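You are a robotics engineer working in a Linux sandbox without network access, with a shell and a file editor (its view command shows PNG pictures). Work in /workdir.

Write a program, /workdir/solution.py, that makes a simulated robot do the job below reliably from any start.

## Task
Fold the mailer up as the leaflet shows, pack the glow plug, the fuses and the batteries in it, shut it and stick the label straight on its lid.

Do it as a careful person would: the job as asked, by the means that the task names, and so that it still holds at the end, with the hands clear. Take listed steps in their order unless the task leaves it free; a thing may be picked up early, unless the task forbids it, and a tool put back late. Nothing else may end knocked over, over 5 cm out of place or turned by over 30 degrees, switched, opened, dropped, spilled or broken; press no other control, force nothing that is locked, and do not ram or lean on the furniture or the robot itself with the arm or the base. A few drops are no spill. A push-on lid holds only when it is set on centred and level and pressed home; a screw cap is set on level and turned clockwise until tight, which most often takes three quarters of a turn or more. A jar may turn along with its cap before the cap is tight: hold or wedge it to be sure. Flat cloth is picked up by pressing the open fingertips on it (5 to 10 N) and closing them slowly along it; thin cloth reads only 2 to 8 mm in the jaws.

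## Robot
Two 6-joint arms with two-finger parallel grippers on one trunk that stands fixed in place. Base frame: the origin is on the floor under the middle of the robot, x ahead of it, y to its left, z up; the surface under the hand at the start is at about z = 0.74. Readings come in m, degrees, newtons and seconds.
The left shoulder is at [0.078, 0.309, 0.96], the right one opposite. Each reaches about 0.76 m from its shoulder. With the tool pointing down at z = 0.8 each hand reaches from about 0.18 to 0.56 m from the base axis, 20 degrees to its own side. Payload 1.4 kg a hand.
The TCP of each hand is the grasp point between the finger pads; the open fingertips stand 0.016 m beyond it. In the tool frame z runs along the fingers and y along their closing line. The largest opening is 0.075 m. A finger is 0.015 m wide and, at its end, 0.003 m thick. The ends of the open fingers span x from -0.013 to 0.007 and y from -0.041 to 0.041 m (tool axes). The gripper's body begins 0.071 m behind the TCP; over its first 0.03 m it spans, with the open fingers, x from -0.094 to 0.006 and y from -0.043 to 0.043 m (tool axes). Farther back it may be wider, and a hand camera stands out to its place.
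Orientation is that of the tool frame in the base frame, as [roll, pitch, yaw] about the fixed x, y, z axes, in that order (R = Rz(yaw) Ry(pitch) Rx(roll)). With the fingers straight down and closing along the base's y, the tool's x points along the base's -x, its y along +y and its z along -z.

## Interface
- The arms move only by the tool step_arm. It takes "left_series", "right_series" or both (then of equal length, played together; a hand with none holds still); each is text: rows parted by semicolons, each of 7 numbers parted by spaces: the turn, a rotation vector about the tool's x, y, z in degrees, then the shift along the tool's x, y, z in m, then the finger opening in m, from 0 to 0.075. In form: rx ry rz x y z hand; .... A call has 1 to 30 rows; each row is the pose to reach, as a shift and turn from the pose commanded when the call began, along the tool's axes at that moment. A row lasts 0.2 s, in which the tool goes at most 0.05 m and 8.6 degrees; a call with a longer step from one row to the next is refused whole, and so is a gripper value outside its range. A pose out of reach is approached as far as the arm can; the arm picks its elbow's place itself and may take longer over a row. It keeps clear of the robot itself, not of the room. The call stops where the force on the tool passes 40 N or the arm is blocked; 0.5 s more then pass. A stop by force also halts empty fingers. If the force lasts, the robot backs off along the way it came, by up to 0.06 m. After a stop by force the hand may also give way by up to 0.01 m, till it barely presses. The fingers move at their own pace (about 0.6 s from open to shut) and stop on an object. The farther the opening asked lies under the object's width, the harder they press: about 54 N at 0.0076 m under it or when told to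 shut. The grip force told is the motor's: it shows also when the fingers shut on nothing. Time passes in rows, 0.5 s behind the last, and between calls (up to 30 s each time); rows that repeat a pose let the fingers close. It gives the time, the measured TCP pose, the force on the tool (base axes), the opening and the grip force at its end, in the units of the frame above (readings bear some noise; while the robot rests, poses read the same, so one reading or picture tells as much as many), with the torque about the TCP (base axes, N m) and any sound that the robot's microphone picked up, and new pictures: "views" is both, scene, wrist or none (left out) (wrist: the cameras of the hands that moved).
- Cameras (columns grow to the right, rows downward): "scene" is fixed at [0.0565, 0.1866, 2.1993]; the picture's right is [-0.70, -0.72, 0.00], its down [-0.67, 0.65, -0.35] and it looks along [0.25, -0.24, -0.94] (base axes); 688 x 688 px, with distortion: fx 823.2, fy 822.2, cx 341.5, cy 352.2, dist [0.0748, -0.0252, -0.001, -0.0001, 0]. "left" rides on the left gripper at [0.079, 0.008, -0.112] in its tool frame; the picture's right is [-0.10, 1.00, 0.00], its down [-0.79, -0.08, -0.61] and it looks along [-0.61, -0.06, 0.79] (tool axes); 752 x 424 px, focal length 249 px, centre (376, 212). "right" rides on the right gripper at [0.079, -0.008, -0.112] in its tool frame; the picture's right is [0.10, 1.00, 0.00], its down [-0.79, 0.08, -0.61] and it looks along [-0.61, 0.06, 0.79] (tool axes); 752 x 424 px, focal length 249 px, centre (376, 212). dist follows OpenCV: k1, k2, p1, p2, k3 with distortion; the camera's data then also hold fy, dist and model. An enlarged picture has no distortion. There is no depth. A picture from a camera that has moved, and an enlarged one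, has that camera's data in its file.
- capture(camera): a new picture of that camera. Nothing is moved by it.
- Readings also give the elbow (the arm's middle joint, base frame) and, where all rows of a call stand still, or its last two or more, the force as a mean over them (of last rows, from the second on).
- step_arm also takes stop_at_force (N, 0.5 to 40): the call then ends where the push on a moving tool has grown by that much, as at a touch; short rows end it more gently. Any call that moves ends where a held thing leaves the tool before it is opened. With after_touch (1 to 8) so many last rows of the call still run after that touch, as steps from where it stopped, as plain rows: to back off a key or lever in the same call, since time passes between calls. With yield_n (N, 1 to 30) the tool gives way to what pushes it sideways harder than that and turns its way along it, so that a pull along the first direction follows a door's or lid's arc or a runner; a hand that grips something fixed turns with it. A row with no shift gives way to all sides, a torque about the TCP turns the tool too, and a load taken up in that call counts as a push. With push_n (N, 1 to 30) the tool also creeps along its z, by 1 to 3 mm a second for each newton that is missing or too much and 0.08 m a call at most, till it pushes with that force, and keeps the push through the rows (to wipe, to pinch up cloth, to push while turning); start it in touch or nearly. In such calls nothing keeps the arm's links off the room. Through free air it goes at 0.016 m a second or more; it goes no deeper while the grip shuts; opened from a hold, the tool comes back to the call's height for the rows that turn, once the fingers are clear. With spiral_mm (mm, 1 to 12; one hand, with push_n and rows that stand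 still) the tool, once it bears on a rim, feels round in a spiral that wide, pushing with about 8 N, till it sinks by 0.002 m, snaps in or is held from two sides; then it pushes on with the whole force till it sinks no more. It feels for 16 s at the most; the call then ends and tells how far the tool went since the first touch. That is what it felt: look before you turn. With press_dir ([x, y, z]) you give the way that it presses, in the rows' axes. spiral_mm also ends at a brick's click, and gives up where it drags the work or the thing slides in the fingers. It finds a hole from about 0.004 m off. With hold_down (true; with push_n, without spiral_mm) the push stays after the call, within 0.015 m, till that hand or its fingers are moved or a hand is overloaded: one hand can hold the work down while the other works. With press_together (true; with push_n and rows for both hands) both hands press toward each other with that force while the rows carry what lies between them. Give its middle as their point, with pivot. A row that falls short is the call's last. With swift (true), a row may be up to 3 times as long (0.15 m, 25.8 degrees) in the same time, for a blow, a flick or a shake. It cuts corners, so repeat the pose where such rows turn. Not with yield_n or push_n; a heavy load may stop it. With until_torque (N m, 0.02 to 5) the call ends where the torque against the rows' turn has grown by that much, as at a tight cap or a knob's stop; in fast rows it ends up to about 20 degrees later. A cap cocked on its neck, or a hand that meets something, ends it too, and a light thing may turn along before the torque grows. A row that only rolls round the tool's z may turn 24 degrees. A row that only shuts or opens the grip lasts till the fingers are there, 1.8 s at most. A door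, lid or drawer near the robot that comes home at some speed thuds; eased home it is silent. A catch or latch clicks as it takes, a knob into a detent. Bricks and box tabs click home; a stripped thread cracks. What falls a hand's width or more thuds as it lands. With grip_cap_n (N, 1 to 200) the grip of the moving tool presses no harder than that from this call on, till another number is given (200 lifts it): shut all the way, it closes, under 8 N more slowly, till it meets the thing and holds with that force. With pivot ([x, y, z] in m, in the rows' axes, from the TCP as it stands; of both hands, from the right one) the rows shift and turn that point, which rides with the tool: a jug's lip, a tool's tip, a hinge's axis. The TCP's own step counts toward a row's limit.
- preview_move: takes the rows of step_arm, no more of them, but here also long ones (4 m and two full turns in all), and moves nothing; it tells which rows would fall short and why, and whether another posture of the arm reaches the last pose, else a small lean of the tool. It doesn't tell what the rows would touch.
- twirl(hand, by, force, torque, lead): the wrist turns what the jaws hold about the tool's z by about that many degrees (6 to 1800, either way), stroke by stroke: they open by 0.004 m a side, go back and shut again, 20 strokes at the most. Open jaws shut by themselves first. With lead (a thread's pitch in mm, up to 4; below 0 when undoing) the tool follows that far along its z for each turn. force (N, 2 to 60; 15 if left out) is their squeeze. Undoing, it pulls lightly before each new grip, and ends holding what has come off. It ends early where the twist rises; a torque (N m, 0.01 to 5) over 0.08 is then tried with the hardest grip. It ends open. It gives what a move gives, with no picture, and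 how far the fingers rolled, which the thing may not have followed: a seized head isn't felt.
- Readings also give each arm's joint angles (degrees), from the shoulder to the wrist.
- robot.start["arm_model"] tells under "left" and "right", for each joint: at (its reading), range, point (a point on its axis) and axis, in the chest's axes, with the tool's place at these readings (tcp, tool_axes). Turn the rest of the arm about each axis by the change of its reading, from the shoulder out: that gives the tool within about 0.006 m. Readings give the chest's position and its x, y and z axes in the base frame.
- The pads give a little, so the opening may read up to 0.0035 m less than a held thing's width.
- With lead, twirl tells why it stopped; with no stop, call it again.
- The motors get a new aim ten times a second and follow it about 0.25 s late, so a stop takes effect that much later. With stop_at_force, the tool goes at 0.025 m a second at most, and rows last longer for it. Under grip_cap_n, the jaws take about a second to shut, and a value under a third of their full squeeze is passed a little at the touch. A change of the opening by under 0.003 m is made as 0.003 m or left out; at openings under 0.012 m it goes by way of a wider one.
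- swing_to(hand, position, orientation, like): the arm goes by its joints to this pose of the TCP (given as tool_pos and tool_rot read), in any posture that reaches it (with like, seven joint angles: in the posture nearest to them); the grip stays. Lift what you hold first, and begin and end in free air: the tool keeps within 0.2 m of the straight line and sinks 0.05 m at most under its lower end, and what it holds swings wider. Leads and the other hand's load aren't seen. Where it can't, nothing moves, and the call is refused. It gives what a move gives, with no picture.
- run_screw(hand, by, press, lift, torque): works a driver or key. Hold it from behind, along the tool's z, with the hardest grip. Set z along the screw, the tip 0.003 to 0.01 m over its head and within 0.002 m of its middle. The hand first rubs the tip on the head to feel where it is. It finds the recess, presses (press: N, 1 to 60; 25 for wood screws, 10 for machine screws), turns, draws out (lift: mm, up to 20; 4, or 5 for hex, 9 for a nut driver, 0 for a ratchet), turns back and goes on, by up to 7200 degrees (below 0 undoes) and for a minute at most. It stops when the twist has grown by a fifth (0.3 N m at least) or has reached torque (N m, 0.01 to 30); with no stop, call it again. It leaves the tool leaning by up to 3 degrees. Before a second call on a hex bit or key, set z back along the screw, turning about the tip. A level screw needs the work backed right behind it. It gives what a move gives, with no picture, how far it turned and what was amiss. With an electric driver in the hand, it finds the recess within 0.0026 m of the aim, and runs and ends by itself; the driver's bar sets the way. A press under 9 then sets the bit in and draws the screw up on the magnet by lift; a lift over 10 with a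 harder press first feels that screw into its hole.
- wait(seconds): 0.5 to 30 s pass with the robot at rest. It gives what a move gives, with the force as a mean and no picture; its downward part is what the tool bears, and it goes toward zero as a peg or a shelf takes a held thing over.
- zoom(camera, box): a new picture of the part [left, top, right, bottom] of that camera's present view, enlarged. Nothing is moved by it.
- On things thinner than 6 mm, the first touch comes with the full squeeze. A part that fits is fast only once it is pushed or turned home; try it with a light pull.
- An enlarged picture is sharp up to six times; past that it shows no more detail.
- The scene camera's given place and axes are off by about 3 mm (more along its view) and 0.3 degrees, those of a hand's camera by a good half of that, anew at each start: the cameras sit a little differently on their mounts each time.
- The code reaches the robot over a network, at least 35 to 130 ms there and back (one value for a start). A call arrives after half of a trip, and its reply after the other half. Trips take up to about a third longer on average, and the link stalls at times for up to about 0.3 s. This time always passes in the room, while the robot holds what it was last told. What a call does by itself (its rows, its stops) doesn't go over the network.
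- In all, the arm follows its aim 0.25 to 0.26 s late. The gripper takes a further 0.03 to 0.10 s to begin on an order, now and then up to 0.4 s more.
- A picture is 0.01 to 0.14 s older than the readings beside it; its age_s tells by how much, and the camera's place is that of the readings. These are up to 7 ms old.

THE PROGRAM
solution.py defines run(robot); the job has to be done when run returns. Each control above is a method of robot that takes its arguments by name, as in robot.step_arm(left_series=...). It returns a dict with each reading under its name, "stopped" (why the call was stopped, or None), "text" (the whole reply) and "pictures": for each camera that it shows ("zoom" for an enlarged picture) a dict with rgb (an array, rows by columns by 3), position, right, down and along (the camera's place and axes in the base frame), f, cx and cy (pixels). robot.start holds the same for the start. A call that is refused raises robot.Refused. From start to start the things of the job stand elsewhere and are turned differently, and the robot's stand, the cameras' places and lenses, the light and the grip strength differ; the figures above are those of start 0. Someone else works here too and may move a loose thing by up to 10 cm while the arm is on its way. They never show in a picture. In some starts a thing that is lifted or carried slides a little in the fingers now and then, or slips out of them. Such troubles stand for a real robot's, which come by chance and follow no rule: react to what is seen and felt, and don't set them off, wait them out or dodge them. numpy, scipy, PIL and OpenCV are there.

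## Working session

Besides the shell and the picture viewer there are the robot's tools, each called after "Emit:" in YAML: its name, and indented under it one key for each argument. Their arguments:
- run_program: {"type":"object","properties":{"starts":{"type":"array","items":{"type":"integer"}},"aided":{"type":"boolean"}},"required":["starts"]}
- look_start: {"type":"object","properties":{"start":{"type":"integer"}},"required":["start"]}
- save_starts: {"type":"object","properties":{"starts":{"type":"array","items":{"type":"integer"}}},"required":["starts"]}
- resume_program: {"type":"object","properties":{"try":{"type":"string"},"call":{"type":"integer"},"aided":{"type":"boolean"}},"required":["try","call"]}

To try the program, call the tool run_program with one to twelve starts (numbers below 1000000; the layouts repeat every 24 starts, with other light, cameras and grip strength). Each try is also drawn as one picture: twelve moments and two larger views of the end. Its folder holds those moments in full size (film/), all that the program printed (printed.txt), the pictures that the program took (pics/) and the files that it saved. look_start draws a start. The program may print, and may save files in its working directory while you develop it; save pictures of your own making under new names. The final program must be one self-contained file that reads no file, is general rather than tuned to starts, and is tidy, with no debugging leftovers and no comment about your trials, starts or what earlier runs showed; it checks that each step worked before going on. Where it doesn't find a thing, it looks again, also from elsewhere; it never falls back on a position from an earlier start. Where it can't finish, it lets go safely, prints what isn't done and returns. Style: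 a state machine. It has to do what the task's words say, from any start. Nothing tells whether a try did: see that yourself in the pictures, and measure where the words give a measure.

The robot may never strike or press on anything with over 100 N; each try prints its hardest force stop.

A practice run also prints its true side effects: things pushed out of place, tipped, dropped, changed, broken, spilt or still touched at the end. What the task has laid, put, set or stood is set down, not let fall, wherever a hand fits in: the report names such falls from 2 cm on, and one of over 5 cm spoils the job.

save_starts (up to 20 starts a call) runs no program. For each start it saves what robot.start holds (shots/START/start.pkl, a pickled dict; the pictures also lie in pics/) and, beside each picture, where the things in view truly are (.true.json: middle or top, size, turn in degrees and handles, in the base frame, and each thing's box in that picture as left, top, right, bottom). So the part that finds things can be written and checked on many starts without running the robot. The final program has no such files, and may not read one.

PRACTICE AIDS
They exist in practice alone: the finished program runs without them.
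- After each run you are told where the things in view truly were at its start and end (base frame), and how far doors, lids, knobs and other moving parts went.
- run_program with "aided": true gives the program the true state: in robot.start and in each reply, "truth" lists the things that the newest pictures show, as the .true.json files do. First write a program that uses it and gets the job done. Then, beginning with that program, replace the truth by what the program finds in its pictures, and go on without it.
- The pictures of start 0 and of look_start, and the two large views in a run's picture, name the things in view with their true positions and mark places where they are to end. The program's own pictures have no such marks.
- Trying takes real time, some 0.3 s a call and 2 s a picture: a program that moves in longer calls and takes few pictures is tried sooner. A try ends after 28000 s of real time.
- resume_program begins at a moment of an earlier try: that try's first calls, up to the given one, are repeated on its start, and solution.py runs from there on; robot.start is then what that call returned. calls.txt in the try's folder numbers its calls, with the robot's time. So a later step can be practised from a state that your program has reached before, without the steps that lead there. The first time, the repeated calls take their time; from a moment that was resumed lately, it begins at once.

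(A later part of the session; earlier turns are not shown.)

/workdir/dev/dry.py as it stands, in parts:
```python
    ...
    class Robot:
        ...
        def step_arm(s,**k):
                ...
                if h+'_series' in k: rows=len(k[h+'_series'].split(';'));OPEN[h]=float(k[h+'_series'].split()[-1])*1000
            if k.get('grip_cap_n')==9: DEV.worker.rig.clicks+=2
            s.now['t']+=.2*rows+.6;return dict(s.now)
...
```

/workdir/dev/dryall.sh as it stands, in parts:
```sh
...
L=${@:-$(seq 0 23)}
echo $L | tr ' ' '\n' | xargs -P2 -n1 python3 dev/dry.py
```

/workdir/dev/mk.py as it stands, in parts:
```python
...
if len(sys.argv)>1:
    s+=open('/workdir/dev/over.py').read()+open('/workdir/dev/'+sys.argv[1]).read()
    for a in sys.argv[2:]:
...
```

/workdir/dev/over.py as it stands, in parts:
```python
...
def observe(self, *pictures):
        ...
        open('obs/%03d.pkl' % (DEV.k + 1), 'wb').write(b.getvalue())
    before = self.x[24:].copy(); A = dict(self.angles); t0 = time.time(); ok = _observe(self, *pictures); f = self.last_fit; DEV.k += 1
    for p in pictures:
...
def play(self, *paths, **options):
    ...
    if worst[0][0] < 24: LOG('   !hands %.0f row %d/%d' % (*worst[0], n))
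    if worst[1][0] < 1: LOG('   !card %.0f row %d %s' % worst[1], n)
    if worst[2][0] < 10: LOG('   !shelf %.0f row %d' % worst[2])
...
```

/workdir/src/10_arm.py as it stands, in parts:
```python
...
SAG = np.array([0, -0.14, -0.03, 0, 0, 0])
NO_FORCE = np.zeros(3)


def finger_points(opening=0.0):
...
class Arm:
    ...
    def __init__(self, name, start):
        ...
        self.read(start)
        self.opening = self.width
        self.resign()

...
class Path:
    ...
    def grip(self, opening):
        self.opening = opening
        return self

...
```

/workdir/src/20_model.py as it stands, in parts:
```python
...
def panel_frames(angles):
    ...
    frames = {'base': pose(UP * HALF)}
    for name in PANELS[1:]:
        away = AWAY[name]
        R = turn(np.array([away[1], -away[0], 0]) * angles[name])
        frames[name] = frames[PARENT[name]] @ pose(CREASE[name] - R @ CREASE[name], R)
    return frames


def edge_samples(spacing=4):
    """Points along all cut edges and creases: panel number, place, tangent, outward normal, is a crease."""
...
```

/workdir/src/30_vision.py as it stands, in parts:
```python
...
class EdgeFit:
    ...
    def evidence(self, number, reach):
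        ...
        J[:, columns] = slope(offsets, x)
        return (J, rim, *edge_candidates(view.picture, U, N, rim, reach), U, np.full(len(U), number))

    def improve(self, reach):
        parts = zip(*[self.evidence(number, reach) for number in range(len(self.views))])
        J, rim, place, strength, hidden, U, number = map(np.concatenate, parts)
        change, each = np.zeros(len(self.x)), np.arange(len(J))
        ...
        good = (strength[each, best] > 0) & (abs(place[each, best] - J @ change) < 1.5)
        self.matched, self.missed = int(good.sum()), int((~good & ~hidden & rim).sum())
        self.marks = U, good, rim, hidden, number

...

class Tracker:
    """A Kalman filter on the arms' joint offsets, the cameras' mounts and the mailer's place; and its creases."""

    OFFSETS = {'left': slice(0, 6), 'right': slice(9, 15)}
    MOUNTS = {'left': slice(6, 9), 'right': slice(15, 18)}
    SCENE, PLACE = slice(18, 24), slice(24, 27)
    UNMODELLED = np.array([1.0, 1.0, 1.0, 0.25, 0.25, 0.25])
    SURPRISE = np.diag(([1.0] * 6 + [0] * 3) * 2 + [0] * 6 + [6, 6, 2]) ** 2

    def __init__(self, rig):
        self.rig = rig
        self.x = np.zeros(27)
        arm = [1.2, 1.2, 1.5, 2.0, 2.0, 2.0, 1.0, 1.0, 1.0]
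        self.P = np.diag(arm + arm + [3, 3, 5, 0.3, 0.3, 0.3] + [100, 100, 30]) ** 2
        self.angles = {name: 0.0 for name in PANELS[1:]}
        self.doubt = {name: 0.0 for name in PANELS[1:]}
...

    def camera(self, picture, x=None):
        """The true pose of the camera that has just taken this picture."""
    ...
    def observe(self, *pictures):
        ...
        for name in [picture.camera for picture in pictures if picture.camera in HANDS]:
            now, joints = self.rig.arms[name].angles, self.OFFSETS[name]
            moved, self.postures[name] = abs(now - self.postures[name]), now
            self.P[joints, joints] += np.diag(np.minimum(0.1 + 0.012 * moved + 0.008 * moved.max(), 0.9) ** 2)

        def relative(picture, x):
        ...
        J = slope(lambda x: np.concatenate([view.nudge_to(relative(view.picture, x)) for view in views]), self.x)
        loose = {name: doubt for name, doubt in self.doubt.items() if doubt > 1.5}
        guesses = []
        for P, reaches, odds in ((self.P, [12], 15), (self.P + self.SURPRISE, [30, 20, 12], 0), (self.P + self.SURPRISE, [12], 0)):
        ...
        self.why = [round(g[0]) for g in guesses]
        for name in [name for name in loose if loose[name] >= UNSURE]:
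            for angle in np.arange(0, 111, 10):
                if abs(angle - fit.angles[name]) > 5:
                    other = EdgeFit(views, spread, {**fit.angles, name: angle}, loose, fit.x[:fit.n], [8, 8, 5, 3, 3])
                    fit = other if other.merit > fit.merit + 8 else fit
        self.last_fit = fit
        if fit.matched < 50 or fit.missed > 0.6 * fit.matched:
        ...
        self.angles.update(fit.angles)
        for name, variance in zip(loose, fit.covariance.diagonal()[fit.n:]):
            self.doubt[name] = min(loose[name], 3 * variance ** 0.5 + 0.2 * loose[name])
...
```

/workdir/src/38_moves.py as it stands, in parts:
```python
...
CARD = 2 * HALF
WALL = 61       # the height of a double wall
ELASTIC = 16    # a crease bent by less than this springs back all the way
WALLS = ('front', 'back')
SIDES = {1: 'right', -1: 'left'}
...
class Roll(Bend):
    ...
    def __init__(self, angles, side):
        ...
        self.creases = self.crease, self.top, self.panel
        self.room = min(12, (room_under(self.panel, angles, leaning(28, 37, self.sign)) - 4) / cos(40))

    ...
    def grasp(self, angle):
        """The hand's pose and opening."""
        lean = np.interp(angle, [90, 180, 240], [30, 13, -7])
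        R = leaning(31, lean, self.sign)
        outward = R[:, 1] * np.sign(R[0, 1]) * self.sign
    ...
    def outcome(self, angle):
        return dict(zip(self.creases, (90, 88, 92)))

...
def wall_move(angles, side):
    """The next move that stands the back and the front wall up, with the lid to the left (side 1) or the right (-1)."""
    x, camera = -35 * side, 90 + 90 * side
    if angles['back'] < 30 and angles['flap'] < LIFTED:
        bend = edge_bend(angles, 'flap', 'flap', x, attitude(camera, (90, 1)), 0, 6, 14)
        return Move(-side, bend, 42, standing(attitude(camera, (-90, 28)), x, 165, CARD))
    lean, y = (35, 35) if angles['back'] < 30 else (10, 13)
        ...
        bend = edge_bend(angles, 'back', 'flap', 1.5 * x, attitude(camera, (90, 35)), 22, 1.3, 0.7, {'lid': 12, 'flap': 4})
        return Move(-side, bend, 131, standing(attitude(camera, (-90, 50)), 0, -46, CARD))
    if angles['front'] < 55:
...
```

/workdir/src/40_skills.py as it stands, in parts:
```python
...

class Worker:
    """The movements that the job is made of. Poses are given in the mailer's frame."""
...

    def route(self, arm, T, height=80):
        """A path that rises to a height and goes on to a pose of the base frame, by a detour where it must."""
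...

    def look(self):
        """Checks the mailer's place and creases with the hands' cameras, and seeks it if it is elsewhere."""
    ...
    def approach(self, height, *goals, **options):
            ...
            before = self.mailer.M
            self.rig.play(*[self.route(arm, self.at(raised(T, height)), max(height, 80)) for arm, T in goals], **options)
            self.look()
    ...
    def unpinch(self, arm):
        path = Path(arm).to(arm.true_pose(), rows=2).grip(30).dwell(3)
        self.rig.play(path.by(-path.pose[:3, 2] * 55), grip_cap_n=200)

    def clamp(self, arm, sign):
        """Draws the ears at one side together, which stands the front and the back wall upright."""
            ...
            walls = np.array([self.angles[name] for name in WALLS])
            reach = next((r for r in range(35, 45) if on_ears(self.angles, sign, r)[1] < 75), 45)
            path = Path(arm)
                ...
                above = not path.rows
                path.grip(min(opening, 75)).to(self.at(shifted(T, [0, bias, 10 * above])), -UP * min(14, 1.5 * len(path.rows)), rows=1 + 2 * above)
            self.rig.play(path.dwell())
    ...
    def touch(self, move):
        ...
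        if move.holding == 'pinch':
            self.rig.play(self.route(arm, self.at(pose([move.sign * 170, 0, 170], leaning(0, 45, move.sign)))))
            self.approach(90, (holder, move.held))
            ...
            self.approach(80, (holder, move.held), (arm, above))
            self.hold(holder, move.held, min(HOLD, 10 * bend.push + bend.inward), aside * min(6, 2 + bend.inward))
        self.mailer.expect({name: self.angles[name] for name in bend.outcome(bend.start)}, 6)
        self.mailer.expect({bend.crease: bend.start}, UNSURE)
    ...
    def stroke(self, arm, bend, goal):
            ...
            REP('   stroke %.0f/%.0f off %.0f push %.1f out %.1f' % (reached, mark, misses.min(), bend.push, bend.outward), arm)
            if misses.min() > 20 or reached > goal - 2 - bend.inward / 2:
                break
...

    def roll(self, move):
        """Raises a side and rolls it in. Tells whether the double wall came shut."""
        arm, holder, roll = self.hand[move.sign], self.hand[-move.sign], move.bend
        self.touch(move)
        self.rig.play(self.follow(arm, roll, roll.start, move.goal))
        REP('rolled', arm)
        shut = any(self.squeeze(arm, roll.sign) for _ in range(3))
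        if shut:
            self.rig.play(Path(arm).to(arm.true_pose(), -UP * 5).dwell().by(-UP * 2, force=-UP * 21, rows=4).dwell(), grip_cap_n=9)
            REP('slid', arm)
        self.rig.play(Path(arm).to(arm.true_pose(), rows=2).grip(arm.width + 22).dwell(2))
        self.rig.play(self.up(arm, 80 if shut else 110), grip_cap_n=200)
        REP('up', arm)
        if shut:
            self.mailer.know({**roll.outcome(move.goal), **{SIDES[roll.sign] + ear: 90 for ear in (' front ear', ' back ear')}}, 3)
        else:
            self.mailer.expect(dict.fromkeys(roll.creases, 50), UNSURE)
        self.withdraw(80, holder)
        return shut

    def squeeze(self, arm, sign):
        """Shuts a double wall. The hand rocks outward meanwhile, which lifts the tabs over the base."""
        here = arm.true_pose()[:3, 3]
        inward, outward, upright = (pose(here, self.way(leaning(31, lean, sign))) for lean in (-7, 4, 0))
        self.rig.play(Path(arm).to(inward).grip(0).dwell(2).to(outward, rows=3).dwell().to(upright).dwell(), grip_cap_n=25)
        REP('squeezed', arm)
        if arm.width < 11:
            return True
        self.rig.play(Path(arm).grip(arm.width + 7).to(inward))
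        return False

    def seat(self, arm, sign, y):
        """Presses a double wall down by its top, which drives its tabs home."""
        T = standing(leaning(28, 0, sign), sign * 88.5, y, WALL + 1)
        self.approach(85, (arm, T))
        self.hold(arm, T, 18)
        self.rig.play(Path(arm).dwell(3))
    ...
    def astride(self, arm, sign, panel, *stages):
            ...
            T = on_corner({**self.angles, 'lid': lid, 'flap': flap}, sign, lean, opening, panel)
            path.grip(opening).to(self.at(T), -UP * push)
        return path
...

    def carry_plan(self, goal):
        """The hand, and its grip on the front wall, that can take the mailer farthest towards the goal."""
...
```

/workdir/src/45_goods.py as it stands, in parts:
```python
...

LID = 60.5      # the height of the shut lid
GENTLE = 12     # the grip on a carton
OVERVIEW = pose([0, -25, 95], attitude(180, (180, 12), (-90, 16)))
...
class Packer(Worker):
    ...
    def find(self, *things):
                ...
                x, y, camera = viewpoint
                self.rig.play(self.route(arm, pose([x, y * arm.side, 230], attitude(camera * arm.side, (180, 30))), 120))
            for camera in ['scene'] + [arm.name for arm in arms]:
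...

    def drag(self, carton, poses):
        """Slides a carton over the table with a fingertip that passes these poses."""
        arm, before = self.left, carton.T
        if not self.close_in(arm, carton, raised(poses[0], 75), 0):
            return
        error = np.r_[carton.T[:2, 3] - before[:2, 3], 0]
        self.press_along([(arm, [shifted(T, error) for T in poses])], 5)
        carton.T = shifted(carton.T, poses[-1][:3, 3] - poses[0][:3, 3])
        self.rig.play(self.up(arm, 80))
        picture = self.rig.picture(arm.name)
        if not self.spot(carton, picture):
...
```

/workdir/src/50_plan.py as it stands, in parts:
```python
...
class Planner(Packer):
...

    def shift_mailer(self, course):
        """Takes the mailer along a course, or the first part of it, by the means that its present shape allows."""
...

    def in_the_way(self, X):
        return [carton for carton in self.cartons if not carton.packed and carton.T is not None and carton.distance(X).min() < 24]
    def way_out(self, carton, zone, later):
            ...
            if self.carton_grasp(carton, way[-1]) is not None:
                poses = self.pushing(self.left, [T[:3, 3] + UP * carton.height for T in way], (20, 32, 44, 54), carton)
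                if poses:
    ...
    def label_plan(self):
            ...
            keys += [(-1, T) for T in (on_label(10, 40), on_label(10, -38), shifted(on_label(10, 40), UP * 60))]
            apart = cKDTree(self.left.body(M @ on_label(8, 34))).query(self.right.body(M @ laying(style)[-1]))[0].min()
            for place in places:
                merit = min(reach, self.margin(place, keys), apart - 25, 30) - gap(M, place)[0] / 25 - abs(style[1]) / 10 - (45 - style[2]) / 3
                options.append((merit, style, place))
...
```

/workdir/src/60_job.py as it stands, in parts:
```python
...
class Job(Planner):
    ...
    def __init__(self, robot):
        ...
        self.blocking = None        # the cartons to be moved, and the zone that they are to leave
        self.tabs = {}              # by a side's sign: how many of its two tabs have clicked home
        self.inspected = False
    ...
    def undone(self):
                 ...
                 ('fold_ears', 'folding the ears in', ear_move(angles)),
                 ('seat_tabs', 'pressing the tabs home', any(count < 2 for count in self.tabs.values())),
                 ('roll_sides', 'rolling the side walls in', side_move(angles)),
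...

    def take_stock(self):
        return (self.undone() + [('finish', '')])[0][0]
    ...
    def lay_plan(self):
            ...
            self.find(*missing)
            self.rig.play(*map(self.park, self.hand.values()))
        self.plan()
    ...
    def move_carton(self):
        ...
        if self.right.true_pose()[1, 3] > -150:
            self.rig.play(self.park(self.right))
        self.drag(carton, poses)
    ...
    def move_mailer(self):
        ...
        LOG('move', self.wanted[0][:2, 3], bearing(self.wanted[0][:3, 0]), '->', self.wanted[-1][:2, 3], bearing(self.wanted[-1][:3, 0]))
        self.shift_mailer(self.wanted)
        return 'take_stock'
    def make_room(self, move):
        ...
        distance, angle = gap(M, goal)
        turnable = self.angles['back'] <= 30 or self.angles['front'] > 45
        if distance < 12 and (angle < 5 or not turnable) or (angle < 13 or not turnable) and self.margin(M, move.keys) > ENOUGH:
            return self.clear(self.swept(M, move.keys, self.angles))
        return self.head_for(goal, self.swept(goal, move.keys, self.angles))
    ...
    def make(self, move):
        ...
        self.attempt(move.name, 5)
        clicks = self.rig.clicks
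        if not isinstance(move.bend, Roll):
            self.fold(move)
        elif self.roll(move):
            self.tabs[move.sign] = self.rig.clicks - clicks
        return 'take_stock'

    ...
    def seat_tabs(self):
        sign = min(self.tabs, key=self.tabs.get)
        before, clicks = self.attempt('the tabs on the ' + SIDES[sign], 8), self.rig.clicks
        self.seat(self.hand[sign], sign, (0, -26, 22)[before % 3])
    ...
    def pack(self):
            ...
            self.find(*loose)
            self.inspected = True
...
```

```bash
cd /workdir
python3 - <<'E'
def sub(f,*pairs):
    s=open('src/'+f).read()
    for a,b in pairs:
        assert s.count(a)==1,(f,a,s.count(a));s=s.replace(a,b)
    open('src/'+f,'w').write(s)
open('dev/ed.py','w').write('''def sub(f,*pairs):
    s=open('/workdir/src/'+f).read()
    for a,b in pairs:
        assert s.count(a)==1,(f,a,s.count(a));s=s.replace(a,b)
    open('/workdir/src/'+f,'w').write(s)
def cut(f,a,b,new):
    s=open('/workdir/src/'+f).read();i=s.index(a);j=len(s) if b is None else s.index(b,i)
    open('/workdir/src/'+f,'w').write(s[:i]+new+s[j:])
''')
import sys;sys.path.insert(0,'dev');from ed import *
sub('10_arm.py',("        self.opening = self.width\n","        self.opening = min(self.width, OPEN)\n"),
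 ("        self.opening = opening\n        return self","        self.opening = min(opening, OPEN)\n        return self"),
 ("NO_FORCE = np.zeros(3)\n","NO_FORCE = np.zeros(3)\nOPEN = 75\n"))
sub('38_moves.py',("standing(attitude(camera, (-90, 50)), 0, -46, CARD))","standing(attitude(camera, (-90, 50)), 0, -35, CARD))"),
 ("    x, camera = -35 * side, 90 + 90 * side\n","    x, camera = -35 * side, 90 + 90 * side\n    if any(angles[name] > 40 for name in PANELS if name.endswith('ear')):\n        return None\n"))
sub('40_skills.py',("min(HOLD, 10 * bend.push + bend.inward)","np.clip(10 * bend.push + bend.inward, 19, HOLD)"),
 ("if misses.min() > 20 or","if misses.min() > 32 or"),("path.grip(min(opening, 75))","path.grip(opening)"),("[1] < 75), 45)","[1] < OPEN), 45)"))
cut('40_skills.py',"    def carry_plan(self",None,'''    def grips(self):
        """The poses in which a hand can slide the mailer in its present shape, and whether it pinches or presses."""
        angles = self.angles
        if angles['lid'] > 45:
            places, attitudes = [(0, 0, LID)], [(camera, lean) for lean in (15, 30) for camera in range(0, 360, 45)]
        elif angles['front'] > 45:
            return [on_front(angles, camera, 18, 15) for camera in (0, 180)], True
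        elif angles['back'] > 30:
            places, attitudes = [(0, -2, CARD)], [(-90, 32), (-90, 42)]
        else:
            places = [(x, y, CARD) for x, y in ((0, 10), (0, 85), (0, 165), (-140, 0), (140, 0))]
            attitudes = [(camera, lean) for lean in (12, 0, 27) for camera in range(0, 360, 30)]
        return [standing(attitude(camera, (camera, lean)), *place) for place in places for camera, lean in attitudes], False

    def best_grip(self, grips, course):
        """The hand and the grip that follow the most poses of a course, and their number."""
        def suits(arm, T):
            return (T[0, 3] > 325 and abs(wrap(bearing(T[:3, 0]) - bearing(arm.points[0] - T[:3, 3]))) < 120
                    and all(arm.posture(step) is not None for step in (T, raised(T, 90))) and self.room(arm.body(T)) > 12)

        best = None, None, 1
        for G in grips:
            for arm in sorted(self.hand.values(), key=lambda arm: np.linalg.norm(self.at(G)[:3, 3] - arm.points[0])):
                if best[2] < len(course) and suits(arm, course[best[2]] @ G):
                    count = next((n for n, M in enumerate(course) if not suits(arm, M @ G)), len(course))
                    best = (arm, G, count) if count > best[2] else best
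        if best[0] is None:
            raise Trouble('the mailer is out of reach')
        return best

    def slide(self, course):
        """Slides the mailer along a course of poses, as far as one grip reaches."""
        grips, pinching = self.grips()
        arm, G, count = self.best_grip(grips, course)
        LOG('grip', arm.name, G[:3, 3], bearing(G[:3, 0]), count, len(course))
        self.rig.play(self.park(self.left if arm is self.right else self.right))
        self.approach(90, (arm, G))
        if max(gap(course[0], self.mailer.M)) > 20:
            return
        if pinching:
            self.pinch(arm, G, force=20)
        else:
            self.rig.play(Path(arm).grip(OPEN - 5).to(self.at(shifted(G, UP * 12)), rows=4))
            self.rig.settle(arm, self.at(shifted(G, UP * 12)), 2)
            self.rig.play(Path(arm).to(self.at(G), -UP * 3).to(self.at(G), -UP * 13, rows=3).dwell())
        held = shifted(G, (self.where(arm) - G)[:3, 3] * [1, 1, 0])
        start = arm.true_pose()
        self.haul(arm, [M @ held for M in course[:count]], 0 if pinching else 13)
        M = arm.true_pose() @ inv(start) @ self.mailer.M
        self.mailer.place(*apply(M, held[:3, 3])[:2] - (turn(UP * bearing(M[:3, 0])) @ held[:3, 3])[:2], bearing(M[:3, 0]))
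        LOG('hauled', self.mailer.x[24:], true_place())
        if pinching:
            self.unpinch(arm)
        else:
            self.rig.play(Path(arm).to(arm.true_pose(), rows=3).by(UP * 90))
        self.look()

    def haul(self, arm, track, force):
        """A hand that presses with this force on something slides it along a track, and makes up for its lag in the end."""
        path = Path(arm)
        for A, B in zip(track, track[1:]):
            step = B[:3, 3] - A[:3, 3]
            push = force * (step / max(np.linalg.norm(step), 8) / 2 - UP)
            path.to(B, push, 16)
        self.rig.play(path.dwell())
        lag = (track[-1] - arm.true_pose())[:3, 3] * [1, 1, 0]
        REP('hauling lag %s' % lag, arm)
        if np.linalg.norm(lag) > 5:
            self.rig.play(Path(arm).by(lag, force=push, rows=2).dwell())
''')
sub('40_skills.py',("        self.rig.play(path.by(-path.pose[:3, 2] * 55), grip_cap_n=200)\n\n    def clamp","        self.rig.play(path.by(-path.pose[:3, 2] * 60), grip_cap_n=200)\n\n    def clamp"))
sub('38_moves.py',("WALL = 61       # the height of a double wall\n","WALL = 61       # the height of a double wall\nLID = 60.5      # the height of the shut lid\n"))
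sub('45_goods.py',("LID = 60.5      # the height of the shut lid\n",""),
 ("""    def drag(self, carton, poses):
        \"\"\"Slides a carton over the table with a fingertip that passes these poses.\"\"\"
        arm, before = self.left, carton.T
        if not self.close_in(arm, carton, raised(poses[0], 75), 0):
            return
        error = np.r_[carton.T[:2, 3] - before[:2, 3], 0]
        self.press_along([(arm, [shifted(T, error) for T in poses])], 5)
        carton.T = shifted(carton.T, poses[-1][:3, 3] - poses[0][:3, 3])
        self.rig.play(self.up(arm, 80))
""","""    def dragging(self, carton, way):
        \"\"\"The poses in which shut fingers can drag a carton along a way, or None.\"\"\"
        arm = self.left
        home = bearing(arm.points[0] - way[0][:3, 3])
        for lean in (15, 0, 30, 42, 54):
            for camera in (0, 50, -50, 95, -95):
                R = attitude(home + camera, (home, lean))
                poses = [standing(R, *T[:2, 3], carton.size[2]) for T in way]
                keys = [raised(poses[0], 80), *poses[::3], poses[-1], raised(poses[-1], 80)]
                if all(arm.posture(T) is not None for T in keys) and self.clearance(arm, keys, UPPER_POINTS, carton) > 14:
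                    return poses
        return None

    def drag(self, carton, poses):
        \"\"\"Slides a carton over the table with a fingertip that passes these poses.\"\"\"
        arm, before = self.left, carton.T
        if not self.close_in(arm, carton, raised(poses[0], 75), 0):
            return
        poses = [shifted(T, (carton.T - before)[:3, 3] * [1, 1, 0]) for T in poses]
        self.rig.play(Path(arm).to(shifted(poses[0], UP * 12), rows=3))
        self.rig.settle(arm, shifted(poses[0], UP * 12), 2)
        self.rig.play(Path(arm).to(poses[0], -UP * 2).to(poses[0], -UP * 10, rows=3).dwell())
        start = arm.true_pose()
        LOG('landed', (start - poses[0])[:3, 3], arm.felt)
        self.haul(arm, poses, 10)
        carton.T = shifted(carton.T, (arm.true_pose() - start)[:3, 3] * [1, 1, 0])
        LOG('dragged', carton.T[:3, 3], arm.true_pose()[2, 3])
        self.rig.play(Path(arm).to(arm.true_pose(), rows=3).by(UP * 60))
"""))
cut('50_plan.py',"    def shift_mailer(self","    def in_the_way","")
sub('50_plan.py',("poses = self.pushing(self.left, [T[:3, 3] + UP * carton.height for T in way], (20, 32, 44, 54), carton)","poses = self.dragging(carton, way)"))
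sub('60_job.py',("self.shift_mailer(self.wanted)","self.slide(self.wanted)"),
("""        turnable = self.angles['back'] <= 30 or self.angles['front'] > 45
        if distance < 12 and (angle < 5 or not turnable) or (angle < 13 or not turnable) and self.margin(M, move.keys) > ENOUGH:
""","""        if distance < 12 and angle < 5 or angle < 13 and self.margin(M, move.keys) > ENOUGH:
"""),("min(75, max(arm.opening, arm.width + 14))","max(arm.opening, arm.width + 14)"))

# tracker: mean-reverting offsets, loose bent creases, self-correction
sub('30_vision.py',
("""        return (J, rim, *edge_candidates(view.picture, U, N, rim, reach), U, np.full(len(U), number))""",
 """        return (J, rim, *edge_candidates(view.picture, U, N, rim, reach), EDGE_PANEL[seen], U, np.full(len(U), number))"""),
("J, rim, place, strength, hidden, U, number = map","J, rim, place, strength, hidden, panel, U, number = map"),
("""        self.matched, self.missed = int(good.sum()), int((~good & ~hidden & rim).sum())
""","""        bad = ~good & ~hidden & rim
        self.matched, self.missed = int(good.sum()), int(bad.sum())
        self.astray = [name for n, name in enumerate(PANELS) if bad[panel == n].sum() > 10 + (good & rim)[panel == n].sum()]
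"""),
("""    SCENE, PLACE = slice(18, 24), slice(24, 27)
""","""    SCENE, PLACE = slice(18, 24), slice(24, 27)
    MEANS = {'left': slice(27, 33), 'right': slice(33, 39)}     # about these the offsets vary with the posture
    VARIATION = 0.9
"""),
("[0] * 6 + [6, 6, 2]) ** 2","[0] * 6 + [6, 6, 2] + [0] * 12) ** 2"),
("""        self.x = np.zeros(27)
        arm = [1.2, 1.2, 1.5, 2.0, 2.0, 2.0, 1.0, 1.0, 1.0]
        self.P = np.diag(arm + arm + [3, 3, 5, 0.3, 0.3, 0.3] + [100, 100, 30]) ** 2
""","""        self.x = np.zeros(39)
        self.P = np.diag(([0] * 6 + [1.2] * 3) * 2 + [3, 3, 5, 0.3, 0.3, 0.3, 100, 100, 30] + [1.2, 1.2, 1.5, 2, 2, 2] * 2) ** 2
        for name in HANDS:
            self.drift(name, 0)
"""),
("""    def camera(self, picture, x=None):""","""    def drift(self, name, kept):
        \"\"\"An arm has moved: its offsets keep only this share of their difference from their means.\"\"\"
        joints, F = self.OFFSETS[name], np.eye(len(self.x))
        F[joints, joints], F[joints, self.MEANS[name]] = np.eye(6) * kept, np.eye(6) * (1 - kept)
        self.x, self.P = F @ self.x, F @ self.P @ F.T
        self.P[joints, joints] += np.eye(6) * (1 - kept ** 2) * self.VARIATION ** 2

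    def camera(self, picture, x=None):"""),
("""            now, joints = self.rig.arms[name].angles, self.OFFSETS[name]
            moved, self.postures[name] = abs(now - self.postures[name]), now
            self.P[joints, joints] += np.diag(np.minimum(0.1 + 0.012 * moved + 0.008 * moved.max(), 0.9) ** 2)
""","""            now = self.rig.arms[name].angles
            moved, self.postures[name] = abs(now - self.postures[name]), now
            self.drift(name, 1 / np.hypot(1, 0.11 + 0.014 * moved + 0.009 * moved.max()))
"""),
("""        loose = {name: doubt for name, doubt in self.doubt.items() if doubt > 1.5}
""","""        loose = {name: max(doubt, 3) for name, doubt in self.doubt.items() if doubt > 1.5 or abs(self.angles[name]) > 8}
"""),
("""        for name in [name for name in loose if loose[name] >= UNSURE]:
            for angle in np.arange(0, 111, 10):
                if abs(angle - fit.angles[name]) > 5:
                    other = EdgeFit(views, spread, {**fit.angles, name: angle}, loose, fit.x[:fit.n], [8, 8, 5, 3, 3])
                    fit = other if other.merit > fit.merit + 8 else fit
""","""        for name in PANELS[1:]:
            if name in loose and (loose[name] >= UNSURE or name in fit.astray and fit.matched > fit.missed):
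                for shape in shapes(name):
                    if max(abs(angle - fit.angles[crease]) for crease, angle in shape.items()) > 5:
                        loose.update({crease: max(6, loose.get(crease, 0)) for crease in shape})
                        other = EdgeFit(views, spread, {**fit.angles, **shape}, dict(loose), fit.x[:fit.n], [8, 8, 5, 3, 3])
                        fit = other if other.merit > fit.merit + 8 and other.matched > fit.matched + 4 else fit
"""),
("for name, variance in zip(loose, fit.covariance","for name, variance in zip(fit.loose, fit.covariance"),
("""

class Tracker:""","""

def shapes(name):
    \"\"\"The angles that are worth trying for a crease, and for a side's three creases together.\"\"\"
    side, _, part = name.partition(' ')
    if part == 'outer':
        return [{side + ' outer': outer, side + ' top': top, side + ' inner': inner} for outer, top, inner in
                ((0, 14, 0), (18, 16, 4), (35, 20, 8), (52, 22, 10), (52, 38, 40), (52, 38, 68), (72, 45, 50), (90, 50, 50), (90, 88, 92))]
    return [] if part in ('top', 'inner') else [{name: angle} for angle in range(0, 111, 10)]


class Tracker:"""))
s=open('dev/over.py').read().replace("self.x[24:]","self.x[24:27]");open('dev/over.py','w').write(s)
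sub('40_skills.py',("self.mailer.x[24:]","self.mailer.x[24:27]"))
E
grep -n "pushing\|press_along\|self.carry\|self.slide" src/*; python3 dev/mk.py x9.py; dev/dryall.sh 3 13 7 20; dev/drysum.sh 3 13 7 20; grep -h -e grip\  -e 'move \[' -e drag\  /tmp/dry/start{3,13,7}/log.txt
```

```text
src/60_job.py:118:        self.slide(self.wanted)
L3 t=521.2  drags=0 moves=4 hands=3,4,6, shelf= 
L13 t=551.6  drags=2 moves=5 hands=5,20,24, shelf= 
L7 t=536.4  drags=2 moves=3 hands=1,2,9, shelf= 
L20 t=552.4  drags=3 moves=4 hands= shelf= 
  0.0 move [462.4 120.5] -92.1 -> [405. 120.] -180.0
  0.0 grip left [ 0. 10.  4.] -120.0 21 21
 80.2 move [405. 120.] -180.0 -> [400. 140.] -90.0
 80.2 grip left [ 18.  -62.9  32.2] 3.1 14 16
114.6 move [400.7 137.3] -102.0 -> [400. 140.] -90.0
114.6 grip right [ 18.  -62.9  32.2] 3.1 3 3
284.6 move [400. 140.] -90.0 -> [424.  -5.] -90.0
284.6 grip right [ 18.  -57.7  32.8] 0.5 8 8
  0.0 drag glow plug [255. 336.] [310. 478.] [176, 211]
 11.2 drag batteries [501. 196.] [519. 346.] [211]
 23.6 move [325.9  11.2] -100.3 -> [405.  20.] 0.0
 23.6 grip left [ 0. 10.  4.] 150.0 22 22
 89.2 move [404.9  20.1] 0.0 -> [405.  60.] 0.0
 89.2 grip right [ 0. -2.  6.] -90.0 3 3
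120.4 move [404.9  60. ] 0.0 -> [400. 140.] -90.0
120.4 grip left [-18.  -62.9  32.2] 176.9 16 16
308.6 move [400. 140.] -90.0 -> [424.  -5.] -90.0
308.6 grip right [ 18.  -57.7  32.8] 0.5 8 8
492.6 move [424.  -5.] -90.0 -> [425. -45.] -90.0
492.6 grip right [ 0.   0.  62.1] 0.0 3 3
  0.0 drag batteries [464. 328.] [497. 434.] [132]
 10.0 move [534.  50.] 91.0 -> [405.  40.] -0.0
 10.0 grip left [ 0. 10.  4.] 30.0 22 22
 93.4 move [405.  40.] -0.0 -> [400. 140.] -90.0
 93.4 grip left [-18.  -62.9  32.2] 176.9 16 16
281.0 move [400. 140.] -90.0 -> [424.  -5.] -90.0
281.0 grip right [ 18.  -57.7  32.8] 0.5 8 8
301.2 drag glow plug [742. 394.] [563. 324.] [220]
```

```bash
cd /workdir && for n in 3 7 13; do grep -A3 -e '!hands' -e '!card -' /tmp/dry/start$n/log.txt | grep -e '!hands' -e '!card -' -e ' -- ' | cut -c1-90 | awk -v n=$n '{print "L"n,$0}' | grep -v -e 'r:flap' | head -24; done
```

```text
L3  72.2    !hands 23 row 3/4
L3  73.6    !hands 15 row 2/3
L3  74.8    !hands 12 row 1/2
L3  75.8    !hands 18 row 0/8
L3  80.2 -- raise_walls | fr=78 @405,120,-180 c41
L3  90.2    !card -1 row 11 l:right wing 14
L3  95.6 -- move_mailer | @401,137,-102 c47
L3 116.8    !hands 6 row 16/17
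L3 121.0    !hands 3 row 2/6
L3 122.8    !hands 16 row 0/3
L3 124.0    !hands 17 row 0/3
L3 125.2    !hands 11 row 6/7
L3 127.2 -- move_mailer | @400,140,-90 c64
L3 127.2    !hands 8 row 0/15
L3 146.0 -- fold_ears | RF=82 @400,140,-90 c75
L3 287.0    !hands 4 row 17/20
L3 300.6 -- move_mailer | @424,-5,-90 c152
L3 457.8 -- fold_flap | fl=56 @424,-5,-90 c235
L3 472.6 -- shut_lid | li=88 fl=90 @424,-5,-90 c241
L3 499.8    !hands 19 row 1/11
L3 502.6 -- lay_label | @424,-5,-90 c261
L3 518.2 -- smooth_label | @424,-5,-90 c269
L3 521.2 -- finish > done | @424,-5,-90 c270
L7  26.0    !hands 2 row 13/23
L7  42.8 -- raise_walls | fl=17 @405,40,-0 c20
L7  87.2    !hands 21 row 2/3
L7  88.4    !hands 17 row 0/2
L7  93.4 -- raise_walls | fr=78 @405,40,-0 c48
L7 100.6    !card -1 row 13 l:lid 16
L7 106.4 -- move_mailer | @400,140,-90 c54
L7 283.4    !hands 1 row 16/20
L7 296.8 -- move_mailer | @424,-5,-90 c153
L7 301.2 -- pack > move_carton | @424,-5,-90 c155
L7 472.8 -- fold_flap | fl=56 @424,-5,-90 c245
L7 487.6 -- shut_lid | li=88 fl=90 @424,-5,-90 c251
L7 514.8    !hands 9 row 1/12
L7 517.8 -- lay_label | @424,-5,-90 c271
L7 533.4 -- smooth_label | @424,-5,-90 c279
L7 536.4 -- finish > done | @424,-5,-90 c280
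L13 115.4    !hands 24 row 1/2
L13 120.4 -- raise_walls | fr=78 @405,60,0 c61
L13 127.8    !card -1 row 14 l:flap 16
L13 133.6 -- move_mailer | @400,140,-90 c67
L13 311.0    !hands 5 row 17/20
L13 324.4 -- move_mailer | @424,-5,-90 c166
L13 477.8 -- fold_flap | fl=56 @424,-5,-90 c249
L13 492.6 -- shut_lid | li=88 fl=90 @424,-5,-90 c255
L13 531.4    !hands 20 row 1/11
L13 534.2 -- lay_label | @425,-45,-90 c281
L13 548.6 -- smooth_label | @425,-45,-90 c289
L13 551.6 -- finish > done | @425,-45,-90 c290
```

```bash
cd /workdir && python3 - <<'E'
import sys;sys.path.insert(0,'dev');from ed import *
cut('40_skills.py',"    def route(self","    def look(self",'''    def other(self, arm):
        return self.left if arm is self.right else self.right

    def route(self, arm, T, height=80, alone=True):
        """A path that rises to a height and goes on to a pose of the base frame, by a detour where it must."""
        other = self.other(arm).body(self.other(arm).true_pose())

        def room(poses):
            hands = [apart(arm.body(step), other) - 14 for step in poses if alone]
            return min([self.clearance(arm, poses)] + hands)

        start = self.up(arm, height).pose
        enough = min(22, room([start, T]) - 3)
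        detours = [np.zeros(3), UP * 70, self.way([0, -110, 0]), np.array([-70, 0, 30]), np.array([-110, 0, 90]), np.array([0, 90 * arm.side, 20])]
        ways = [(shifted(start, a), shifted(T, b)) for a in detours for b in detours]
        paths = []
        for A, B in sorted(ways, key=lambda w: gap(start, w[0])[0] + gap(*w)[0] + gap(w[1], T)[0]):
            path = self.up(arm, height).grip(0)
            first = len(path.rows) - 1
            if all(max(gap(start, step)) <= 1 or arm.posture(step) is not None for step in (A, B, T)):
                for step in (A, B, T):
                    if max(gap(path.pose, step)) > 1.5:
                        path.swing(step)
                paths.append((room([arm.forward(row[0]) for row in path.rows[first:]]), path))
                if paths[-1][0] >= enough:
                    break
        if not paths:
            raise Trouble('the %s hand cannot reach its place' % arm.name)
        return max(paths, key=lambda entry: entry[0])[1]

    def go(self, *goals, height=80, **options):
        """Takes hands to poses of the base frame. One waits for the other as long as it takes to keep them apart."""
        paths = [self.route(arm, T, height, len(goals) == 1) for arm, T in goals]
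        if len(paths) == 2:
            tracks = [[path.arm.body(path.arm.forward(row[0])) for row in path.rows] for path in paths]

            def merit(delay):
                n = max(map(len, tracks)) + abs(delay)
                rows = [np.clip(np.arange(n) - max(0, way * delay), 0, len(track) - 1) for track, way in zip(tracks, (1, -1))]
                return min(45, *[apart(tracks[0][i], tracks[1][j]) for i, j in zip(*rows)]) - abs(delay) / 10

            delay = max((0, 4, -4, 9, -9, len(tracks[1]), -len(tracks[0])), key=merit)
            paths[delay < 0].rows[:0] = paths[delay < 0].rows[:1] * abs(delay)
        self.rig.play(*paths, **options)

    def park(self, *arms):
        """Takes hands out to their own sides, from where their cameras overlook the mailer."""
        y = np.clip(self.mailer.M[1, 3], -100, 140)
        self.go(*[(arm, pose([300, y + 305 * arm.side, 190], attitude(130 * arm.side, (150 * arm.side, 12)))) for arm in arms])

''')
sub('40_skills.py',("self.rig.play(*[self.route(arm, self.at(raised(T, height)), max(height, 80)) for arm, T in goals], **options)","self.go(*[(arm, self.at(raised(T, height))) for arm, T in goals], height=max(height, 80), **options)"),
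("self.rig.play(self.route(arm, self.at(pose([move.sign * 170, 0, 170], leaning(0, 45, move.sign)))))","self.go((arm, self.at(pose([move.sign * 170, 0, 170], leaning(0, 45, move.sign)))))"),
("self.rig.play(self.park(self.left if arm is self.right else self.right))","self.park(self.other(arm))"),
("""class Worker:""","""def apart(X, Y):
    return cKDTree(X).query(Y)[0].min()


class Worker:"""))
cut('40_skills.py',"    def roll(self","    def seat(self",'''    def roll(self, move):
        """Raises a side, rolls it in and draws its tabs into their slots. Tells how many of them clicked."""
        arm, holder, roll = self.hand[move.sign], self.hand[-move.sign], move.bend
        self.touch(move)
        self.rig.play(self.follow(arm, roll, roll.start, move.goal))
        REP('rolled', arm)
        before, here = self.rig.clicks, arm.true_pose()[:3, 3]
        for pinch in (8, 6, 10, 5, 8):
            if self.squeeze(arm, roll.sign, here):
                self.draw_down(arm, pinch)
            if self.rig.clicks > before:
                break
            self.rig.play(Path(arm).to(arm.true_pose()).grip(arm.width + 6).dwell())
        self.rig.play(Path(arm).to(arm.true_pose(), rows=2).grip(arm.width + 22).dwell(2))
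        self.rig.play(self.up(arm, 80 if self.rig.clicks > before else 115), grip_cap_n=200)
        REP('up', arm)
        self.mailer.know(roll.outcome(move.goal), 3 if self.rig.clicks > before else UNSURE)
        self.withdraw(80, holder)
        return self.rig.clicks - before

    def squeeze(self, arm, sign, place):
        """Shuts a double wall, and tells whether it did. The hand rocks outward meanwhile, which lifts the tabs over the base."""
        inward, outward, upright = (pose(place, self.way(leaning(31, lean, sign))) for lean in (-7, 4, 0))
        self.rig.play(Path(arm).to(inward, step=10).grip(0).dwell(2).to(outward, rows=3).dwell().to(upright).dwell(), grip_cap_n=25)
        REP('squeezed', arm)
        return arm.width < 11

    def draw_down(self, arm, pinch):
        """Grips a shut double wall so lightly that the fingers slide down it, and take the inner wall along."""
        self.rig.play(Path(arm).to(arm.true_pose()).grip(arm.width + 4).dwell())
        self.rig.play(Path(arm).grip(0).dwell(4), grip_cap_n=pinch)
        REP('regripped %d' % pinch, arm)
        self.rig.play(Path(arm).by(-UP * 2, force=-UP * 21, rows=5).dwell())
        REP('slid', arm)

''')
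sub('38_moves.py',("""        self.room = min(12, (room_under""","""        turned = angles[self.top] + angles[self.panel]
        self.begun = 105 + turned if turned > 65 else 0      # the angle to which an earlier roll has left it
        self.room = min(12, (room_under"""),
("""        lean = np.interp(angle, [90, 180, 240], [30, 13, -7])
""","""        if angle < self.begun:
            T, opening = self.grasp(self.begun)
            frames = [panel_frames(self.angles(stage))[self.crease] for stage in (angle, self.begun)]
            return frames[0] @ inv(frames[1]) @ T, opening
        lean = np.interp(angle, [90, 180, 240], [30, 13, -7])
"""),
("        return dict(zip(self.creases, (90, 88, 92)))","        return {**dict(zip(self.creases, (90, 88, 92))), **{SIDES[self.sign] + ear: 90 for ear in (' front ear', ' back ear')}}"))
sub('40_skills.py',("for name in bend.outcome(bend.start)}, 6)","for name in bend.outcome(bend.start)}, 5)"))
sub('45_goods.py',("self.rig.play(self.route(arm, pose([x, y * arm.side, 230], attitude(camera * arm.side, (180, 30))), 120))","self.go((arm, pose([x, y * arm.side, 230], attitude(camera * arm.side, (180, 30)))), height=120)"))
sub('50_plan.py',("apart = cKDTree(self.left.body(M @ on_label(8, 34))).query(self.right.body(M @ laying(style)[-1]))[0].min()","hands = apart(self.left.body(M @ on_label(8, 34)), self.right.body(M @ laying(style)[-1]))"),("apart - 25","hands - 25"))
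s=open('src/60_job.py').read()
s=s.replace("self.rig.play(*map(self.park, self.hand.values()))","self.park(self.left, self.right)").replace("self.rig.play(self.park(self.right))","self.park(self.right)").replace("self.rig.play(self.park(self.left))","self.park(self.left)")
open('src/60_job.py','w').write(s)
sub('60_job.py',("self.rig.play(self.park(self.left), self.route(self.right, self.at(shifted(on_wall(1), [60, -10, 90]))))","self.park(self.left)\n            self.go((self.right, self.at(shifted(on_wall(1), [60, -10, 90]))))"),
("self.rig.play(self.route(self.left, shifted(self.load[1], UP * 30)))","self.go((self.left, shifted(self.load[1], UP * 30)))"),
("""        clicks = self.rig.clicks
        if not isinstance(move.bend, Roll):
            self.fold(move)
        elif self.roll(move):
            self.tabs[move.sign] = self.rig.clicks - clicks
""","""        if isinstance(move.bend, Roll):
            self.tabs[move.sign] = self.roll(move)
        else:
            self.fold(move)
"""),
("any(count < 2 for count in self.tabs.values())),","self.unseated()),"),
("""        sign = min(self.tabs, key=self.tabs.get)
""","""        sign = self.unseated()[0]
"""),
("""    def take_stock(self):""","""    def unseated(self):
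        return [sign for sign in SIDES if rolled(self.angles, sign) and self.tabs[sign] < 2]

    def take_stock(self):"""),
("self.tabs = {}              #","self.tabs = Counter()       #"))
s=open('dev/dry.py').read().replace("if k.get('grip_cap_n')==9:","if k.get('grip_cap_n')==8:");open('dev/dry.py','w').write(s)
s=open('dev/over.py').read().replace("    if worst[1][0] < 1:","    if worst[1][0] < 1 and __import__('sys')._getframe(1).f_code.co_name not in ('haul', 'squeeze', 'draw_down'):");open('dev/over.py','w').write(s)
E
grep -n "self.park(\|self.route(" src/* | cut -c1-150; python3 dev/mk.py x9.py; dev/dryall.sh 3 13 7 20; dev/drysum.sh 3 13 7 20; for n in 3 7 13; do grep -A3 -e '!hands' -e '!card -' /tmp/dry/start$n/log.txt | grep -e '!hands' -e '!card -' -e ' -- ' | cut -c1-90 | awk -v n=$n '{print "L"n,$0}' | grep -v -e 'r:flap' | head -14; done
```

```text
src/40_skills.py:87:        paths = [self.route(arm, T, height, len(goals) == 1) for arm, T in goals]
src/40_skills.py:386:        self.park(self.other(arm))
src/45_goods.py:66:        self.rig.play(self.route(arm, T, height).grip(opening).dwell(3))
src/60_job.py:89:            self.park(self.left, self.right)
src/60_job.py:114:            self.park(self.right)
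src/60_job.py:174:            self.park(self.left)
src/60_job.py:229:        self.park(self.left)
src/60_job.py:249:        self.park(self.left, self.right)
src/60_job.py:271:        self.park(self.left, self.right)
src/60_job.py:293:            self.park(self.left, self.right)
L3 t=528.0  drags=0 moves=4 hands=12,15,18, shelf= 
L13 t=558.4  drags=2 moves=5 hands=20,24, shelf= 
L7 t=542.2  drags=2 moves=3 hands=9,17,21, shelf= 
L20 t=559.4  drags=3 moves=4 hands= shelf= 
L3  72.4    !hands 23 row 3/4
L3  73.8    !hands 15 row 2/3
L3  75.0    !hands 12 row 1/2
L3  76.0    !hands 18 row 0/8
L3  80.4 -- raise_walls | fr=78 @405,120,-180 c41
L3 464.6 -- fold_flap | fl=56 @424,-5,-90 c240
L3 479.4 -- shut_lid | li=88 fl=90 @424,-5,-90 c246
L3 506.6    !hands 19 row 1/11
L3 509.4 -- lay_label | @424,-5,-90 c266
L3 525.0 -- smooth_label | @424,-5,-90 c274
L3 528.0 -- finish > done | @424,-5,-90 c275
L7  87.2    !hands 21 row 2/3
L7  88.4    !hands 17 row 0/2
L7  93.4 -- raise_walls | fr=78 @405,40,-0 c48
L7 478.6 -- fold_flap | fl=56 @424,-5,-90 c250
L7 493.4 -- shut_lid | li=88 fl=90 @424,-5,-90 c256
L7 520.6    !hands 9 row 1/12
L7 523.6 -- lay_label | @424,-5,-90 c276
L7 539.2 -- smooth_label | @424,-5,-90 c284
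L7 542.2 -- finish > done | @424,-5,-90 c285
L13 116.0    !hands 24 row 1/2
L13 121.0 -- raise_walls | fr=78 @405,60,0 c61
L13 484.4 -- fold_flap | fl=56 @424,-5,-90 c254
L13 499.2 -- shut_lid | li=88 fl=90 @424,-5,-90 c260
L13 538.2    !hands 20 row 1/11
L13 541.0 -- lay_label | @425,-45,-90 c286
L13 555.4 -- smooth_label | @425,-45,-90 c294
L13 558.4 -- finish > done | @425,-45,-90 c295
```

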